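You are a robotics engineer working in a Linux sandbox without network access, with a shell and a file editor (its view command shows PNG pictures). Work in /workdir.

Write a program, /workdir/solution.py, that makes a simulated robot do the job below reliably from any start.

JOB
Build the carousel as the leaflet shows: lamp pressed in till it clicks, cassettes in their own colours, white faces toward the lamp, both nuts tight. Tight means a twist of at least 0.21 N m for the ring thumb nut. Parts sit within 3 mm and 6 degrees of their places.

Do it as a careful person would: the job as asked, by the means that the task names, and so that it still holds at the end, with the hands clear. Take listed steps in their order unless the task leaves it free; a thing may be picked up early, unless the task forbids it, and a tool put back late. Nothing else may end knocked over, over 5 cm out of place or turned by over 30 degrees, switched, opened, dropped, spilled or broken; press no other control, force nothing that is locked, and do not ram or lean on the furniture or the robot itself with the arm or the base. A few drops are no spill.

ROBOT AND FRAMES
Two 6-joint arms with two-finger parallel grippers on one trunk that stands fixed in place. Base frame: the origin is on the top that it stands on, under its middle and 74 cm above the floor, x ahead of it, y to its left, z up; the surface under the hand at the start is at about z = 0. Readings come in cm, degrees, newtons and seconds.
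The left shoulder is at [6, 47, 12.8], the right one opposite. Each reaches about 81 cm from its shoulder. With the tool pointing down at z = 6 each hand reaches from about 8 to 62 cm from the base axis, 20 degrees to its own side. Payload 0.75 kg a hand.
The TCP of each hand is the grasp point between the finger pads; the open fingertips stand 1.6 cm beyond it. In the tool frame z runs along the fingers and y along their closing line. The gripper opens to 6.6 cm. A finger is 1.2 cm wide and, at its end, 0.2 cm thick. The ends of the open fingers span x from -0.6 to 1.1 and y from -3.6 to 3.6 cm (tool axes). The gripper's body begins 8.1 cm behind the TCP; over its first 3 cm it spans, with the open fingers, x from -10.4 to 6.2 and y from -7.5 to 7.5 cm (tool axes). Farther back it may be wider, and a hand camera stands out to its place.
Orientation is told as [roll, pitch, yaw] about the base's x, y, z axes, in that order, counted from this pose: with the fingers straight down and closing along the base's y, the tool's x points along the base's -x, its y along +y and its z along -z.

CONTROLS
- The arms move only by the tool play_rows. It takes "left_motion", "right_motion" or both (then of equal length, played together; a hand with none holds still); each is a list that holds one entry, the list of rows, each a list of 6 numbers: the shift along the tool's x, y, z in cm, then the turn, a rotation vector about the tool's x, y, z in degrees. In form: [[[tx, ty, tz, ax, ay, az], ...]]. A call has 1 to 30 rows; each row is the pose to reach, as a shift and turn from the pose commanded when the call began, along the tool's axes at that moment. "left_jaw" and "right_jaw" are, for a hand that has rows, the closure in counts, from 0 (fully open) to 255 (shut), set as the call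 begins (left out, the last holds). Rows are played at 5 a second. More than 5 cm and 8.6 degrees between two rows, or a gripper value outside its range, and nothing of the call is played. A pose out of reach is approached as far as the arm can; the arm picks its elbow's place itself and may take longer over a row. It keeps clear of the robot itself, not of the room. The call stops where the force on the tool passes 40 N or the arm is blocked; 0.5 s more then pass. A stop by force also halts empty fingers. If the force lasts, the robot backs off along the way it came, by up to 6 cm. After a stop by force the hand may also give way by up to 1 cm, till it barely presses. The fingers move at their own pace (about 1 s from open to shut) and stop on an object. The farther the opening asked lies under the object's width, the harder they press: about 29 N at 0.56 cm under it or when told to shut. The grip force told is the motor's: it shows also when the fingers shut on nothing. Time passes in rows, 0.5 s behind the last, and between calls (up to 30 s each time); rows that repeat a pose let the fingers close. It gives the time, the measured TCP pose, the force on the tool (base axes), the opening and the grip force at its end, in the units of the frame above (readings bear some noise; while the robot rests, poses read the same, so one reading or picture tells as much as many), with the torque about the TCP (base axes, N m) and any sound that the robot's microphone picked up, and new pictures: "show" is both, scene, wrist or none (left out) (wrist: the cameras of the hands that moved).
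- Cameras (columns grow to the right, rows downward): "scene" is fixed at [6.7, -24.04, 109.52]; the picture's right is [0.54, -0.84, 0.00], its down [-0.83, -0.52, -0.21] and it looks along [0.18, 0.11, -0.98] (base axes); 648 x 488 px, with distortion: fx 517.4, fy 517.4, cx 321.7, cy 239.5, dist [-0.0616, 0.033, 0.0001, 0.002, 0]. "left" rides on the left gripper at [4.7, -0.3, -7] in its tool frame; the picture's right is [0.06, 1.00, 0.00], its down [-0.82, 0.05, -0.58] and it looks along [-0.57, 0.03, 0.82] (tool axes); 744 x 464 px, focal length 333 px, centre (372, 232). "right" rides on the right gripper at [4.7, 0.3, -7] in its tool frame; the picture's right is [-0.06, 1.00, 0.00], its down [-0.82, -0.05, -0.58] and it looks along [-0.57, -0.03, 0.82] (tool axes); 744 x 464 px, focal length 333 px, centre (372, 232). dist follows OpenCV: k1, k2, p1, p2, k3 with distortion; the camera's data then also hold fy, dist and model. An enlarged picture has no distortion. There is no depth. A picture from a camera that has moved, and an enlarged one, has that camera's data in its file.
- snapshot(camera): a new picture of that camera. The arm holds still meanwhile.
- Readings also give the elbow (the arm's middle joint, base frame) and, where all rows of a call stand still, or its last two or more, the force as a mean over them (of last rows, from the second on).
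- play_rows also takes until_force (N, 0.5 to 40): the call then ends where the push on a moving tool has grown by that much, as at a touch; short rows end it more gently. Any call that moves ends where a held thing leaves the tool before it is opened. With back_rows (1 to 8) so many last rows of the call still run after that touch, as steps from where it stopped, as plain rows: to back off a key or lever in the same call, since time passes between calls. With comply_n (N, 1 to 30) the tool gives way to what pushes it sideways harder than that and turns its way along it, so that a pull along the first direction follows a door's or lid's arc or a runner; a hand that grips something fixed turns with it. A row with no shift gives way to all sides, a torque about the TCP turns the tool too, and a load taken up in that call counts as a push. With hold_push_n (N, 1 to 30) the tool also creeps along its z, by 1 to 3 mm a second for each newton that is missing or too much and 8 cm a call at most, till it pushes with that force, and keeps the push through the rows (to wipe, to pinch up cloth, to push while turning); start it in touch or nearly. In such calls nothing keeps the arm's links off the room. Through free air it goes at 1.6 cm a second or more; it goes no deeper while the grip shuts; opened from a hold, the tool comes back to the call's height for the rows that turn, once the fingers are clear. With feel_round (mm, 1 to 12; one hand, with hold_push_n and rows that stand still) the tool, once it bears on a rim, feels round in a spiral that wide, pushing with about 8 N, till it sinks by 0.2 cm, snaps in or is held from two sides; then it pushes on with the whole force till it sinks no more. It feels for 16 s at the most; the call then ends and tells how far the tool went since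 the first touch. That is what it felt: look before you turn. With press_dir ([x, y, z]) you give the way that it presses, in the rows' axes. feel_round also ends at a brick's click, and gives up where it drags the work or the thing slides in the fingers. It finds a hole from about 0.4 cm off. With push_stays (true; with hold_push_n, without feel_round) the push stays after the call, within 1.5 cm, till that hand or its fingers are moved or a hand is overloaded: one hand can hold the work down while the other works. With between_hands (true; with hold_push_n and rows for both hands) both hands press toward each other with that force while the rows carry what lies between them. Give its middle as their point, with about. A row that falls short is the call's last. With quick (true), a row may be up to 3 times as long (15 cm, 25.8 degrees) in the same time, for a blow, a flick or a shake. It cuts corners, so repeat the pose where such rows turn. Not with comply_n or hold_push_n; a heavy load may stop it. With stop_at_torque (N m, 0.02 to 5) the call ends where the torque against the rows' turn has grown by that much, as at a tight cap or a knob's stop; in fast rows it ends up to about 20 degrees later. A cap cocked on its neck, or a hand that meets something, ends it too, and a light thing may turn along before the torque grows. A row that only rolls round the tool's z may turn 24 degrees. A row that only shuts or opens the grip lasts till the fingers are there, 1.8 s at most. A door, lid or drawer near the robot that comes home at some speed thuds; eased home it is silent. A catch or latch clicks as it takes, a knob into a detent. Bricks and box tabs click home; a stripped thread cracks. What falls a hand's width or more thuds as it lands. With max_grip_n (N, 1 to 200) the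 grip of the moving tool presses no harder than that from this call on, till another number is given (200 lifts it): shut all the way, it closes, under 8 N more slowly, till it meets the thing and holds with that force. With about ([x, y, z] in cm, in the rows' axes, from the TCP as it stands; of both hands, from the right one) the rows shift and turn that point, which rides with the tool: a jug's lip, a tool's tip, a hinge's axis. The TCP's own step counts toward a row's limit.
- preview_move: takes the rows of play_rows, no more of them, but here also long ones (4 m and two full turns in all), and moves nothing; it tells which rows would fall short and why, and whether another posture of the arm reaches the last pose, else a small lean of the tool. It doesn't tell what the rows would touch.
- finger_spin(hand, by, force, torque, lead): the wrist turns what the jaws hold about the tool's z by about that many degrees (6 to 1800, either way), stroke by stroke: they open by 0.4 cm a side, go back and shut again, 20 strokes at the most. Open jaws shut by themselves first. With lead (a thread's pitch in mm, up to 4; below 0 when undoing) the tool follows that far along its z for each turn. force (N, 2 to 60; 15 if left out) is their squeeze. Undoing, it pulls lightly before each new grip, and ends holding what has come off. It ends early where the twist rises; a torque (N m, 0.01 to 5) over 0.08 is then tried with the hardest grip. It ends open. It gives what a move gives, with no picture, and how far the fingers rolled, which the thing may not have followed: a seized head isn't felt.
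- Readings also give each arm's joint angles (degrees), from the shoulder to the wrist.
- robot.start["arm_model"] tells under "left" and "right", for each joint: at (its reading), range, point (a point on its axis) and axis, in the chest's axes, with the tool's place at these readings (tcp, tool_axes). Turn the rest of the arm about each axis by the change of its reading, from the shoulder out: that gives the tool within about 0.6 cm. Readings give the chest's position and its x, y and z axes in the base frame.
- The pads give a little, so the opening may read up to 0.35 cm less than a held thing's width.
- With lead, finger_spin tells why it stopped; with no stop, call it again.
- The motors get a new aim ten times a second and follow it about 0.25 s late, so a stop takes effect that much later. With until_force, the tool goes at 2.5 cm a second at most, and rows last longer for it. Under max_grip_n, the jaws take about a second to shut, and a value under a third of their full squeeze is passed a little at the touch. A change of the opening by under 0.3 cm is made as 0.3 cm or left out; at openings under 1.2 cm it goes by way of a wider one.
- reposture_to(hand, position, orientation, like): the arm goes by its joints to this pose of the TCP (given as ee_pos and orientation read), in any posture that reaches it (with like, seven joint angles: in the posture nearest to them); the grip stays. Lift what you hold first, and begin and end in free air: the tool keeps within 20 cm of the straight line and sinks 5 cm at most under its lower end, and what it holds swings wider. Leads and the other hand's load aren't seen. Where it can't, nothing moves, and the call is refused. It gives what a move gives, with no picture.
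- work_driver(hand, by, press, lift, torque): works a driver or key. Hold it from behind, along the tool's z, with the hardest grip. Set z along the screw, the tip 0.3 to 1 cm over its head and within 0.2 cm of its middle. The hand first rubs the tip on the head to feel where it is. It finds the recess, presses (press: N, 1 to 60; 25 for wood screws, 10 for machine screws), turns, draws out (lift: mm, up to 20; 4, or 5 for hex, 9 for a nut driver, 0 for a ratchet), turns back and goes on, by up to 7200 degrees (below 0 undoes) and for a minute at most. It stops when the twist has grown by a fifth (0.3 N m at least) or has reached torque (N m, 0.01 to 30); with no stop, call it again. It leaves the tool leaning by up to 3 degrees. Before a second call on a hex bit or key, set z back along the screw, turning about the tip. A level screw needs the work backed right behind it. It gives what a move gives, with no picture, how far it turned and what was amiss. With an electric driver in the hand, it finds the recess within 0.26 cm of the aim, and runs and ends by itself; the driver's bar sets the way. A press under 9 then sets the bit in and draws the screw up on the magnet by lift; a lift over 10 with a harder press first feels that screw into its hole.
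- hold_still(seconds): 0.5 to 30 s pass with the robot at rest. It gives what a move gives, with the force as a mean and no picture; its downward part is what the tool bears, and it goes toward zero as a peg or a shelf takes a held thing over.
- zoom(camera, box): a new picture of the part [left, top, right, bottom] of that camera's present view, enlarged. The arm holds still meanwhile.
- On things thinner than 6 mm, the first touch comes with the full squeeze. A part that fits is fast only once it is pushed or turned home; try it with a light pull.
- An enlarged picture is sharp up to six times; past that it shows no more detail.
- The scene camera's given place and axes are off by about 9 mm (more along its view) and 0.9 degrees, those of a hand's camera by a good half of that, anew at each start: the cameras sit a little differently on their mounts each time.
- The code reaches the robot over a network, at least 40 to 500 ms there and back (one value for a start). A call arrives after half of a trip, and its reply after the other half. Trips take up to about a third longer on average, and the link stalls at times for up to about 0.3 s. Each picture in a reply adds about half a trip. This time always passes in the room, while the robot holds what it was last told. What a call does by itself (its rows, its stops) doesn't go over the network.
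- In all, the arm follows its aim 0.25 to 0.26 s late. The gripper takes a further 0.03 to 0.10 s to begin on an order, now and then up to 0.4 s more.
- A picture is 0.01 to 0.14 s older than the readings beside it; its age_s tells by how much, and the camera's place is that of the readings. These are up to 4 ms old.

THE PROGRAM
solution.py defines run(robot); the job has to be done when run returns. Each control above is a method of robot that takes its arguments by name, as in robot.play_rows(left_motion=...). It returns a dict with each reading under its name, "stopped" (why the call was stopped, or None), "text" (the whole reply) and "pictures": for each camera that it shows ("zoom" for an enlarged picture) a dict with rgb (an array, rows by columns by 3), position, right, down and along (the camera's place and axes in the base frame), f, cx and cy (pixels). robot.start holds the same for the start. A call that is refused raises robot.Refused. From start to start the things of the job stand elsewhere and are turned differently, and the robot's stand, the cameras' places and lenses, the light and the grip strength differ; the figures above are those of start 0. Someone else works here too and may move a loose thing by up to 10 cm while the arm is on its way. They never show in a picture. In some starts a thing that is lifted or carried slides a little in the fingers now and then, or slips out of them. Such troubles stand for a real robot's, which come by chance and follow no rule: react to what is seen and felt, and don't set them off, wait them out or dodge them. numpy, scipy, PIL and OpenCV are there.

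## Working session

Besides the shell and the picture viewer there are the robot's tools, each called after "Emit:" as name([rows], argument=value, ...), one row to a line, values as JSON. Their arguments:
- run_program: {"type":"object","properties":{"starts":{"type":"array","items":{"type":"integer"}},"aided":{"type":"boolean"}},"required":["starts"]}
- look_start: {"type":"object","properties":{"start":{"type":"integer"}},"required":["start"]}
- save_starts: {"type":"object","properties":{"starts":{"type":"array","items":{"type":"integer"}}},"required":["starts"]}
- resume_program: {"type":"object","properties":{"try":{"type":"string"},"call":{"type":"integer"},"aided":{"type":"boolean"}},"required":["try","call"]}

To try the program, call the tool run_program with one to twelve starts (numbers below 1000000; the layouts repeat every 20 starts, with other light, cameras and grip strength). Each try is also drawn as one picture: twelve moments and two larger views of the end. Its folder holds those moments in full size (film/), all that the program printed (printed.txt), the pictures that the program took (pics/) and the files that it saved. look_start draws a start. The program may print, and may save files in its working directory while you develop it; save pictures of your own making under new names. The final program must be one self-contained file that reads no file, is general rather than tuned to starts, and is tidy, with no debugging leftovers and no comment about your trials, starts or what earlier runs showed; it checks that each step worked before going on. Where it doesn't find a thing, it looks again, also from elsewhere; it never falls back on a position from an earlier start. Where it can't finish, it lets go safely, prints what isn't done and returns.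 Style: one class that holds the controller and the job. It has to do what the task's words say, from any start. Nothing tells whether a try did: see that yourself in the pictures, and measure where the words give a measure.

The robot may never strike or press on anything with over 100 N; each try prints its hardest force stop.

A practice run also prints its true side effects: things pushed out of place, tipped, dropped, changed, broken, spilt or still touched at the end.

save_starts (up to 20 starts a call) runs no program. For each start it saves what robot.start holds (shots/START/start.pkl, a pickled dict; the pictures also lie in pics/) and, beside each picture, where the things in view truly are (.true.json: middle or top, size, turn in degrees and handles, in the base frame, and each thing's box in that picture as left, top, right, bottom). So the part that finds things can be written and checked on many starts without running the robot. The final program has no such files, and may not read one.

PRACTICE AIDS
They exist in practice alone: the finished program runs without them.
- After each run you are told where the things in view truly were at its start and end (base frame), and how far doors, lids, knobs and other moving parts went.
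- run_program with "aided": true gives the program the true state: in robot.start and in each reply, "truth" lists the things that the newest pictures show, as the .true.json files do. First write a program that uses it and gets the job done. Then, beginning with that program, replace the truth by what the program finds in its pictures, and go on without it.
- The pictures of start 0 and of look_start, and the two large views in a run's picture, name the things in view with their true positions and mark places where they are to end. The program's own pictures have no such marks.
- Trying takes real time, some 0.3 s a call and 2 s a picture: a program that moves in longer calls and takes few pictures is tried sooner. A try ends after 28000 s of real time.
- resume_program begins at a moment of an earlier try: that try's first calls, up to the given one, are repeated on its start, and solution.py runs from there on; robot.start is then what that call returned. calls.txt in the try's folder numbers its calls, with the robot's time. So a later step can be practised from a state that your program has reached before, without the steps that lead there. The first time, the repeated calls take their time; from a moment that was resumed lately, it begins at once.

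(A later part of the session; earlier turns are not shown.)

```bash
cd /workdir; ls; wc -l dev/p*.py solution.py
```

```text
an.py
dev
dev_bak_ctx4
lg.sh
mk.sh
mont.py
pics
rs.sh
runs
shots
solution.py
start0
v
    90 dev/p1_math.py
   193 dev/p2_shape.py
   267 dev/p3_vision.py
   118 dev/p4_arm.py
   227 dev/p5_things.py
   198 dev/p6_ctrl.py
   498 dev/p7_job.py
  1691 solution.py
  3282 total
```

```bash
cd /workdir; cat dev/p7_job.py
```

```text
    # ------------------------------------------------------------ surveying the bench

    def park(self, *arms):
        for arm in arms:
            self.travel(arm, hand_pose(arm.shoulder * [1, 1, 0] + [17, -4 * arm.side, 30], 0))

    def balance(self, view, T, owner):
        """Take a camera's colour cast from the base's grey plate."""
        pixels = project(view, apply(T, np.r_[round_about(4.2, PLATE_TOP, 24), round_about(5.4, PLATE_TOP, 24)]))
        if shows(view, pixels).sum() > 12:
            grey = np.median(pick(view.rgb, pixels[shows(view, pixels)]), 0) + 1
            owner.tint[:] = np.clip(grey / grey.mean(), 0.85, 1.15)
            view.maps = {}

    def look_round(self, arm, turned=0):
        """Pictures of the bench on an arm's side."""
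        views = []
        for azimuth, out, facing in LOOKOUTS[arm.name]:
            position = arm.shoulder * [1, 1, 0] + polar(out, -arm.side * (azimuth + turned / 4), 30)
            self.travel(arm, hand_pose(position, -arm.side * (azimuth + facing + turned), 4), rest=1)
            views.append(self.look(arm))
        self.park(arm)
        return views

    def look_everywhere(self):
        """Yields new pictures of the bench: from above, then from both hands, from more and more sides."""
        self.park(*self.arms)
        yield [self.look_from_above()]
        for turned in (0, 30, -30):
            yield self.look_round(self.right, turned) + self.look_round(self.left, turned)

    def place_base(self, T):
        self.base.pose = T
        for part in self.parts:
            if part.seat is not None:
                part.pose = T @ part.seat

    def search_base(self):
        """Find roughly where the base stands."""
        for views in self.look_everywhere():
            found = best_of(*(find_base(view, self.base.shape, TABLE[::3]) for view in views))
            if found.share > 0.3:
                return self.place_base(level(found.pose))
        raise Trouble("the base was not found")

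    def sight_base(self, arm, facing, pitch, distance):
        """Look at the base from one side; the picture and the base's fit in it."""
        facing += heading(self.base.pose[:3, 3] - arm.shoulder)
        self.travel(arm, self.viewpoint(arm, apply(self.base.pose, [0, 0, PLATE_TOP]), facing, pitch, distance), rest=2)
        view = self.look(arm)
        found = fit(view, self.base.shape, self.base.pose, [2, 2, 2, 4, 4, 4], 14)
        if found.share < 0.6:
            found = best_of(found, find_base(view, self.base.shape, level(self.base.pose)[:3, 3] + grid(14, 1)))
        return view, found

    def learn_arms(self):
        """Calibrate both arms on the base; False if the sightings disagree, as when the base was moved meanwhile."""
        self.sightings, self.views = [s for s in self.sightings if s.q is None], []
        for arm in (self.right, self.left):
            seen = 0
            for shot in BASE_SHOTS[arm.name]:
                view, found = self.sight_base(arm, *shot)
                self.views.append(view)
                if found.share > 0.45:
                    seen += 1
                    self.balance(view, found.pose, arm)
                    self.sightings.append(Record(arm=arm, q=view.q, seen=inv(view.pose) @ found.pose))
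                    if self.calibrate() > 12:
                        return False
            if seen < len(BASE_SHOTS[arm.name]) / 2:
                return False
            self.views += self.look_round(arm)
        return True

    def survey(self):
        """Calibrate the arms and cameras, and find the base and the parts."""
        for arm in self.arms:
            self.park(arm)
            self.find_fingers(arm)
        for _ in range(4):
            self.search_base()
            if self.learn_arms():
                break
        else:
            raise Trouble("the arms could not be calibrated")
        for view in self.views:
            self.place_view(view)
        overhead = self.look_from_above()
        found = find_base(overhead, self.base.shape, self.base.pose[:3, 3] + grid(5, 1))
        if found.share > 0.3:
            self.balance(overhead, found.pose, self.scene)
            self.scene.error = shift(*(self.base.pose[:3, 3] - found.pose[:3, 3]))
            overhead.pose = self.scene.error @ overhead.pose
        self.views.append(overhead)
        for part in self.parts:
            self.locate(part, self.views)

    def locate(self, thing, views):
        """Find a thing in these views, anywhere but on the base or where its twin is."""
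        free = norm(TABLE - self.base.pose[:3, 3]) > 10.5
        for nut in self.nuts:
            if thing in self.nuts and nut is not thing and nut.pose is not None and nut.seat is None:
                free &= norm(TABLE[:, :2] - nut.pose[:2, 3]) > 2.2
        for spot in thing.not_at:
            free &= norm(TABLE[:, :2] - spot) > 2
        found = find(thing, views, TABLE[free])
        thing.pose, thing.stance = (found.pose, found.stance) if found else (None, None)
        thing.view, thing.failed = None, []
        return found is not None

    def search(self, thing):
        """Look for a thing afresh."""
        views = []
        for more in self.look_everywhere():
            views += more
            if len(views) > 1 and self.locate(thing, views):
                self.views = views[:7]
                return
        raise Trouble(f"the {thing.name} was not found")

    # ------------------------------------------------------------ choosing grasps

    def room(self, T, opening, thing):
        """How much room the gripper has at T: from the other things, the posts, the bench, the leaflet and the trunk."""
        own = gripper_points(opening)
        points = apply(T, own)
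        x, y, z = points.T
        local = apply(inv(self.base.pose), points)
        posts = np.maximum(norm(np.c_[np.abs(local[:, 0]) - PITCH_RADIUS, local[:, 1]]) - 0.75, local[:, 2] - STUD_TOP)
        leaflet = np.maximum(LEAFLET_FOOT - x + 0.5 * z, np.abs(y - self.base.pose[1, 3]) - 36)
        rooms = [distance_to(other, other.pose, points) for other in self.parts
                 if other is not thing and other.pose is not None and (other is not self.ring or other.seat is None)]
        return min(*rooms, leaflet.min(), z[own[:, 2] < -1].min() - 1.5, np.hypot(x, y).min() - TRUNK_RADIUS,
                   np.inf if thing in self.nuts else posts.min())

    def drawback(self, arm, T, opening, thing):
        """How awkward a tool pose is; infinite if the arm can't take it."""
        q = solve(arm, T) if stretch(arm, T) < 1 else None
        if q is None or abs(q[5]) > 160:
            return np.inf
        posture = abs(q[5]) / 200 + max(0, 25 - q[4]) / 5 + max(0, abs(q[3]) - 60) / 20
        return 2.5 * max(0, stretch(arm, T) + 1.2) + posture + 12 * max(0, 0.5 - self.room(T, opening, thing))

    def best_goal(self, arm, thing, grip, goals):
        """Of the poses that would do for a thing held thus, the least awkward, and how awkward it is."""
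        costs = [self.drawback(arm, goal @ inv(grip), span(thing, inv(grip)) + 0.8, thing) for goal in goals]
        return goals[int(np.argmin(costs))], min(costs)

    def plan(self, thing, place, arms):
        """The best arm and grasp for a thing at a place, and whether it can go straight into the carousel from there."""
        options = []
        for grasp, cost in grasps_for(thing, place):
            T = place @ grasp
            cost += sum(2 * ramp(abs(T[:3, 1] @ tried[:3, 1]), 0.7, 0.95) * ramp(norm(gap(T, tried)[:3]), 2, 1)
                        for tried in thing.failed)
            if T[2, 3] < 4 and thing is not self.ring and thing.view is not None:
                cost += 30 * clutter(thing.view, thing, grasp)
            options += [(cost + 2.5 * max(0, stretch(arm, T) + 1.2), cost, arm, grasp) for arm in arms if stretch(arm, T) < 1]
        best = Record(cost=np.inf, arm=None, grasp=None, direct=False)
        goals = [self.base.pose @ goal for goal in thing.goals[::1 + len(thing.goals) // 10]]
        for bound, cost, arm, grasp in sorted(options, key=lambda option: option[0]):
            plain = arm is self.right and (thing is self.lamp or thing is self.ring or grasp[2, 2] < -0.999)
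            if bound + DETOUR * (not plain) >= best.cost - 0.1 or (thing is self.lamp and not plain):
                continue
            cost += self.drawback(arm, place @ grasp, gape(thing, grasp), thing)
            onward = self.best_goal(arm, thing, inv(grasp), goals)[1] / 4 if plain and cost < best.cost else np.inf
            direct = onward < (20 if thing is self.lamp else DETOUR + 2)
            cost += onward if direct or thing is self.lamp else DETOUR + 2 * plain
            if cost < best.cost:
                best = Record(cost=cost, arm=arm, grasp=grasp, direct=direct)
        return best

    # ------------------------------------------------------------ carrying

    def travel(self, arm, T, **options):
        """Rise above everything on the bench and swing over to T, or to above it."""
        pivot, now, other = lowest(arm), tool_pose(arm), self.arms[arm is self.left]

        def raised(low):
            return within_reach(arm, shift(z=max(0, CLEAR_HEIGHT - apply(low, pivot)[2])) @ low, pivot)

        if apply(now, pivot)[2] < CLEAR_HEIGHT - 0.8:
            self.move(arm, raised(now), pivot=pivot)
        there = tool_pose(other)[:2, 3]
        near = norm(there - T[:2, 3]) < 32 and abs(there[1]) < 40
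        if near or (other.side * there[1] < 12 and other.side * T[1, 3] > -12):
            self.park(other)
        if not self.swing(arm, raised(T), **options) and arm.load is None:
            self.swing(arm, raised(T), **options)

    def inspect(self, arm, thing, T):
        """Look at a thing from above a grasp, a cassette also from the side; False if it isn't about there."""
        toward = np.sign(T[:3, 1] @ (arm.shoulder - T[:3, 3]))
        for aside in (0,) if thing.round_sided else (7, -7, 10):
            self.travel(arm, T @ shift(0.5, aside * toward, -12), opening=OPEN, rest=1)
            view = self.look(arm)
            found = recognise(view, thing, thing.stance, apply(thing.pose, thing.shape.middle), 2.1, [thing.pose])
            if found.share < 0.3:
                continue
            turned = wrap(heading(found.pose[:3, 0]) - heading(thing.pose[:3, 0]), 180)
            thing.pose, thing.view = same_way(thing, found.pose), view
            if thing.round_sided or facing_margin(view, thing, thing.pose) > 0.3:
                return True
            T = pose(rot((0, 0, turned)) @ T[:3, :3], T[:3, 3])
        return False

    def take(self, arm, thing, grasp):
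        """Close in on a thing, grip it and lift it clear; False if it isn't in the hand then."""
        self.travel(arm, shift(z=4) @ thing.pose @ grasp, opening=max(gape(thing, grasp), 3.2))
        self.move(arm, shift(z=4) @ thing.pose @ grasp, pivot=FINGERTIP, rest=1)
        found = refit(self.look(arm), thing.shape, thing.pose, thing.stance.spread, 28)
        if found.share < 0.4 or norm(gap(found.pose, thing.pose)[:3]) > 1.5:
            thing.failed.append(thing.pose @ grasp)
            return False
        thing.pose, T = found.pose, found.pose @ grasp
        top = apply(thing.pose, thing.shape.points)[:, 2].max()
        self.grip(arm, gape(thing, grasp))
        self.settle(arm, shift(z=top + 0.4 - apply(T, FINGERTIP)[2]) @ T, FINGERTIP, 0.15)
        if self.descend(arm, T, 0.8, 10) < 0.5:
            self.move(arm, T)
            self.grip(arm, 0)
        if abs(arm.width - span(thing, grasp)) > 0.5:
            self.grip(arm, gape(thing, grasp))
            thing.failed.append(T)
            return False
        thing.view, thing.failed, thing.not_at = None, [], []
        arm.load, arm.grip = thing, inv(tool_pose(arm)) @ thing.pose
        arm.grip = shift(y=-apply(arm.grip, grasp[:3, 3])[1]) @ arm.grip
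        self.move(arm, shift(z=2.5) @ tool_pose(arm), 0.8, lowest(arm))
        return self.holds(arm)

    def holds(self, arm):
        """Whether the hand still has its load; one that was lost low down is expected there, else it must be sought."""
        if arm.load is not None and abs(arm.width - span(arm.load, inv(arm.grip))) > 0.6:
            last = tool_pose(arm) @ arm.grip
            arm.load.pose, arm.load = last if last[2, 3] < 4 else None, None
        return arm.load is not None

    def see_load(self, arm, view):
        """Measure how the thing lies in the hand, also if it has slid there."""
        if not self.holds(arm):
            return False
        found = Record(share=0.0)
        for tilt in (0, 12, -12, 24, -24):
            if found.share < 0.5:
                start = view.tool @ turn(y=tilt) @ arm.grip
                found = best_of(found, refit(view, arm.load.shape, start, [0.4, 0.1, 0.4, 2, 4, 2], 50, about=view.tool))
        if found.share > 0.4:
            arm.grip = inv(view.tool) @ found.pose
        return found.share > 0.4

    def withdraw(self, arm, opening):
        self.grip(arm, min(OPEN, opening), max_grip_n=200)
        self.move(arm, shift(z=3.5) @ tool_pose(arm), 1.2, FINGERTIP, rest=1)

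    def let_go(self, arm):
        thing, arm.load = arm.load, None
        thing.pose = tool_pose(arm) @ arm.grip
        self.withdraw(arm, span(thing, inv(arm.grip)) + 1.0)

    def free_spot(self):
        """A bare place on the bench that both hands reach well."""
        far = np.max([norm(TABLE[:, :2] - arm.shoulder[:2]) for arm in self.arms], 0)
        near = (far < 54) & (TABLE[:, 0] > TRUNK_RADIUS + 5)
        cells, disc = TABLE[near], np.r_[round_about(1, 0), round_about(2.4, 0, 16), round_about(3.6, 0, 24)]
        cost = 20 * vote(self.views, cells, [("edge", disc, 1)]) + far[near] / 4
        for other in self.parts + [self.base]:
            if other.pose is not None and all(other is not arm.load for arm in self.arms):
                radius = np.ptp(apply(other.pose, other.shape.points)[:, :2], axis=0).max() / 2
                cost += 3 * np.maximum(0, 6 + radius - norm(cells[:, :2] - apply(other.pose, other.shape.middle)[:2]))
        return cells[cost.argmin()]

    def set_down(self, arm):
        """Stand the thing in the hand upright on a free spot."""
        thing, spot = arm.load, self.free_spot()
        goal = min((shift(*spot) @ turn(z=yaw) for yaw in range(0, 360, 30)),
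                   key=lambda place: self.drawback(arm, place @ inv(arm.grip), gape(thing, inv(arm.grip)), thing)
                   + (0 if thing.round_sided else self.plan(thing, place, [self.right]).cost))
        self.travel(arm, goal @ inv(arm.grip))
        if self.holds(arm):
            self.move(arm, shift(z=3) @ goal @ inv(arm.grip), pivot=lowest(arm), rest=1)
            self.see_load(arm, self.look(arm))
        if self.holds(arm):
            self.settle(arm, shift(z=0.6) @ goal @ inv(arm.grip), tries=1)
            self.move(arm, shift(z=-0.6) @ goal @ inv(arm.grip), 0.15, until_force=4)
            self.let_go(arm)
        thing.stance = thing.stances[0]

    def fetch(self, thing):
        """Get a thing into the right hand, by way of a free spot if need be."""
        for _ in range(14):
            if thing.pose is None:
                self.search(thing)
            plan = self.plan(thing, thing.pose, self.arms)
            if plan.arm is None or not self.inspect(plan.arm, thing, thing.pose @ plan.grasp):
                thing.not_at = [*thing.not_at[-1:], apply(thing.pose, thing.shape.middle)[:2]]
                thing.pose = None
                continue
            plan = self.plan(thing, thing.pose, [plan.arm])
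            if plan.arm is not None and self.take(plan.arm, thing, plan.grasp):
                if plan.direct:
                    return
                self.set_down(plan.arm)
        raise Trouble(f"the {thing.name} could not be picked up")

    # ------------------------------------------------------------ putting parts in

    def built(self, without=None):
        """The models and poses of what has been put together so far."""
        return [(part.shape, part.pose) for part in self.parts if part.seat is not None and part is not without]

    def height(self, T):
        """How high a pose lies above the base's foot."""
        return (inv(self.base.pose) @ T)[2, 3]

    def see_base(self, view):
        """Measure where the base stands, by its top ring once that is on; False if it isn't about where it was."""
        mark, seat = (self.base, np.eye(4)) if self.ring.seat is None else (self.ring, self.ring.seat)
        load = [] if view.arm.load is None else [(view.arm.load.shape, view.tool @ view.arm.grip)]
        found = refit(view, mark.shape, mark.pose, [1, 1, 1, 1, 1, 3], 14, self.built(mark) + load)
        if found.share > 0.45:
            self.place_base(found.pose @ inv(seat))
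        return found.share > 0.45

    def find_base_again(self):
        self.search_base()
        found = self.sight_base(self.right, 0, 0, 32)[1]
        if found.share > 0.3:
            self.place_base(found.pose)

    def over(self, goal, foot):
        """The right tool's pose that holds its load over a place on the base, its foot at this height."""
        return self.base.pose @ shift(z=foot - goal[2, 3]) @ goal @ inv(self.right.grip)

    def bring_over(self, thing, goal):
        """Hold the thing in the right hand exactly over its place; False if it or the base isn't seen as expected."""
        arm, foot = self.right, thing.entry + 0.25
        T = self.over(goal, CLEAR_HEIGHT)
        self.travel(arm, T @ shift(y=3 * np.sign(T[:3, 1] @ (arm.shoulder - T[:3, 3]))), rest=1)
        view = self.look(arm)
        if not self.see_load(arm, view):
            if self.holds(arm):
                self.set_down(arm)
            return False
        if not self.see_base(view):
            self.find_base_again()
            return False
        self.move(arm, self.over(goal, max(foot + 0.8, 13)), 2.0, lowest(arm))
        self.move(arm, self.over(goal, foot + 0.8), 2.0, lowest(arm), rest=1)
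        view = self.look(arm)
        if not self.holds(arm) or not self.see_base(view):
            return False
        if fit(view, thing.shape, view.tool @ arm.grip, [0.05] * 6, 0).share < 0.4:
            return False
        self.settle(arm, self.over(goal, foot), lowest(arm), thing.leeway)
        return self.holds(arm)

    def lower(self, thing, goal):
        """Lower the thing into its place; False if it stops on the rim."""
        self.descend(self.right, self.over(goal, goal[2, 3] - 0.25), 0.3, 12)
        depth = thing.entry - self.height(tool_pose(self.right) @ self.right.grip)
        return depth > 0.45 * (thing.entry - goal[2, 3]) and self.holds(self.right)

    def in_place(self, thing, goal):
        """Look whether the thing sits in its place."""
        view = self.look(self.right)
        self.see_base(view)
        place, middle = self.base.pose @ goal, shift(*thing.shape.middle)
        others = self.built() + [(self.base.shape, self.base.pose)]
        found = refit(view, thing.shape, place, [0.3, 0.3, 0.5, 2, 2, 2], 28, others)
        miss = gap(found.pose @ middle, place @ middle)
        if self.right.load is None:
            thing.pose = found.pose if found.share > 0.3 else thing.pose
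        return found.share > 0.3 and norm(miss[:3]) < 0.55 and norm(miss[3:5]) < 5

    def drop_in(self, thing, goal):
        """Put in a part that needs no force."""
        if not self.lower(thing, goal):
            return False
        self.let_go(self.right)
        return self.in_place(thing, goal)

    def press_in(self, lamp, goal):
        """Put the lamp into its socket and press ever harder until it clicks: first in the grip, then on its top."""
        arm, self.clicked = self.right, False
        if not (self.lower(lamp, goal) and self.in_place(lamp, goal) or self.clicked):
            return False
        for newtons in (12, 16, 20, 24):
            if not self.clicked and self.holds(arm):
                self.push(arm, newtons, lowest(arm))
        attitude = tool_pose(arm)[:3, :3]
        if self.holds(arm):
            self.let_go(arm)
        else:
            self.withdraw(arm, lamp.width + 1.0)
        if not self.clicked and self.in_place(lamp, goal):
            tip = FINGERTIP + [0.3, 0, 0]
            top = pose(attitude, apply(lamp.pose, [0, 0, lamp.shape.size[2]])) @ shift(*-tip)
            self.grip(arm, 0)
            self.settle(arm, shift(z=0.6) @ top, tip)
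            self.move(arm, top, 0.3, tip)
            for newtons in (16, 22, 28, 34):
                if not self.clicked:
                    self.push(arm, newtons, tip)
            self.withdraw(arm, 0)
        return self.clicked

    def regrip(self, nut):
        """Open, roll back and centre the hand on a nut on its stud; False if the nut isn't seen there."""
        arm = self.right
        self.grip(arm, nut.width + 1.1)
        self.roll(arm, -STROKE - arm.q[5])
        view, found, place = self.look(arm), Record(share=0.0), inv(self.base.pose) @ nut.pose
        self.see_base(view)
        for yaw in (0, 24, -24):
            if found.share < 0.55:
                start = self.base.pose @ place @ turn(z=yaw)
                found = best_of(found, refit(view, nut.shape, start, [0.2, 0.2, 0.3, 1, 1, 8], 28))
        if found.share < 0.35:
            return False
        nut.pose = found.pose
        T = hand_pose(nut.pose[:3, 3] + [0, 0, NUT_HOLD], heading(-tool_pose(arm)[:3, 0]))
        for _ in range(4):
            self.move(arm, T)
            miss = gap(T, tool_pose(arm))
            if norm(miss[:2]) < 0.22 and abs(miss[2]) < 0.3:
                break
        return True

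    def screw_on(self, nut, goal):
        """Start a nut on its stud, run it down with a light grip, and tighten it slowly with a firm one."""
        arm = self.right
        for below in (0, 0.3, 0.6, 0.8):
            if self.height(tool_pose(arm) @ arm.grip) > STUD_TOP - 0.4:
                self.move(arm, self.over(goal, STUD_TOP - below))
        if self.height(tool_pose(arm) @ arm.grip) > STUD_TOP - 0.2 or not self.holds(arm):
            return False
        self.roll(arm, max(10, STROKE - arm.q[5]), 12, stop_at_torque=TIGHT)
        place = self.base.pose @ shift(z=0.7) @ goal
        yaw = heading((tool_pose(arm) @ arm.grip)[:3, 0]) - heading(place[:3, 0])
        arm.load, nut.pose, tight = None, place @ turn(z=yaw), False
        for _ in range(30):
            if not self.regrip(nut):
                nut.pose = None
                break
            start, seating = arm.q[5], self.height(nut.pose) < goal[2, 3] + 0.19
            self.grip(arm, 0, max_grip_n=200 if seating else 6)
            if abs(arm.width - nut.width) > 0.4:
                continue
            if seating:
                tight = not self.roll(arm, 120, 4, stop_at_torque=TIGHT)
            else:
                self.roll(arm, 2 * STROKE, stop_at_torque=0.15)
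            nut.pose = nut.pose @ turn(z=start - arm.q[5])
            if tight:
                break
        self.withdraw(arm, nut.width + 1.1)
        if not tight and nut.pose is not None:
            raise Trouble(f"the {nut.name} could not be tightened")
        return tight

    def insert(self, thing):
        """Fetch a part and put it in, trying again until it is seen or felt to be home."""
        arm = self.right
        put_in = self.press_in if thing is self.lamp else self.screw_on if thing in self.nuts else self.drop_in
        for _ in range(8):
            if not self.holds(arm):
                self.fetch(thing)
            goals = [self.base.pose @ goal for goal in thing.goals]
            goal = inv(self.base.pose) @ self.best_goal(arm, thing, arm.grip, goals)[0]
            if self.bring_over(thing, goal) and put_in(thing, goal):
                thing.seat, thing.pose = goal, self.base.pose @ goal
                return
        raise Trouble(f"the {thing.name} would not go in")

    # ------------------------------------------------------------ the job

    def clear_hands(self):
        """Put down whatever the hands hold and take them out of the way."""
        for arm in self.arms:
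            try:
                if self.holds(arm):
                    self.set_down(arm)
                self.park(arm)
            except (Trouble, self.robot.Refused) as trouble:
                print(f"The {arm.name} hand could not be cleared: {trouble}.")

    def build(self):
        try:
            self.survey()
            for part in self.parts:
                self.insert(part)
            print("The carousel is built.")
        except (Trouble, self.robot.Refused) as trouble:
            missing = ", ".join(part.name for part in self.parts if part.seat is None)
            print(f"Stopped, because {trouble}. Not done: {missing}.")
        self.clear_hands()
```

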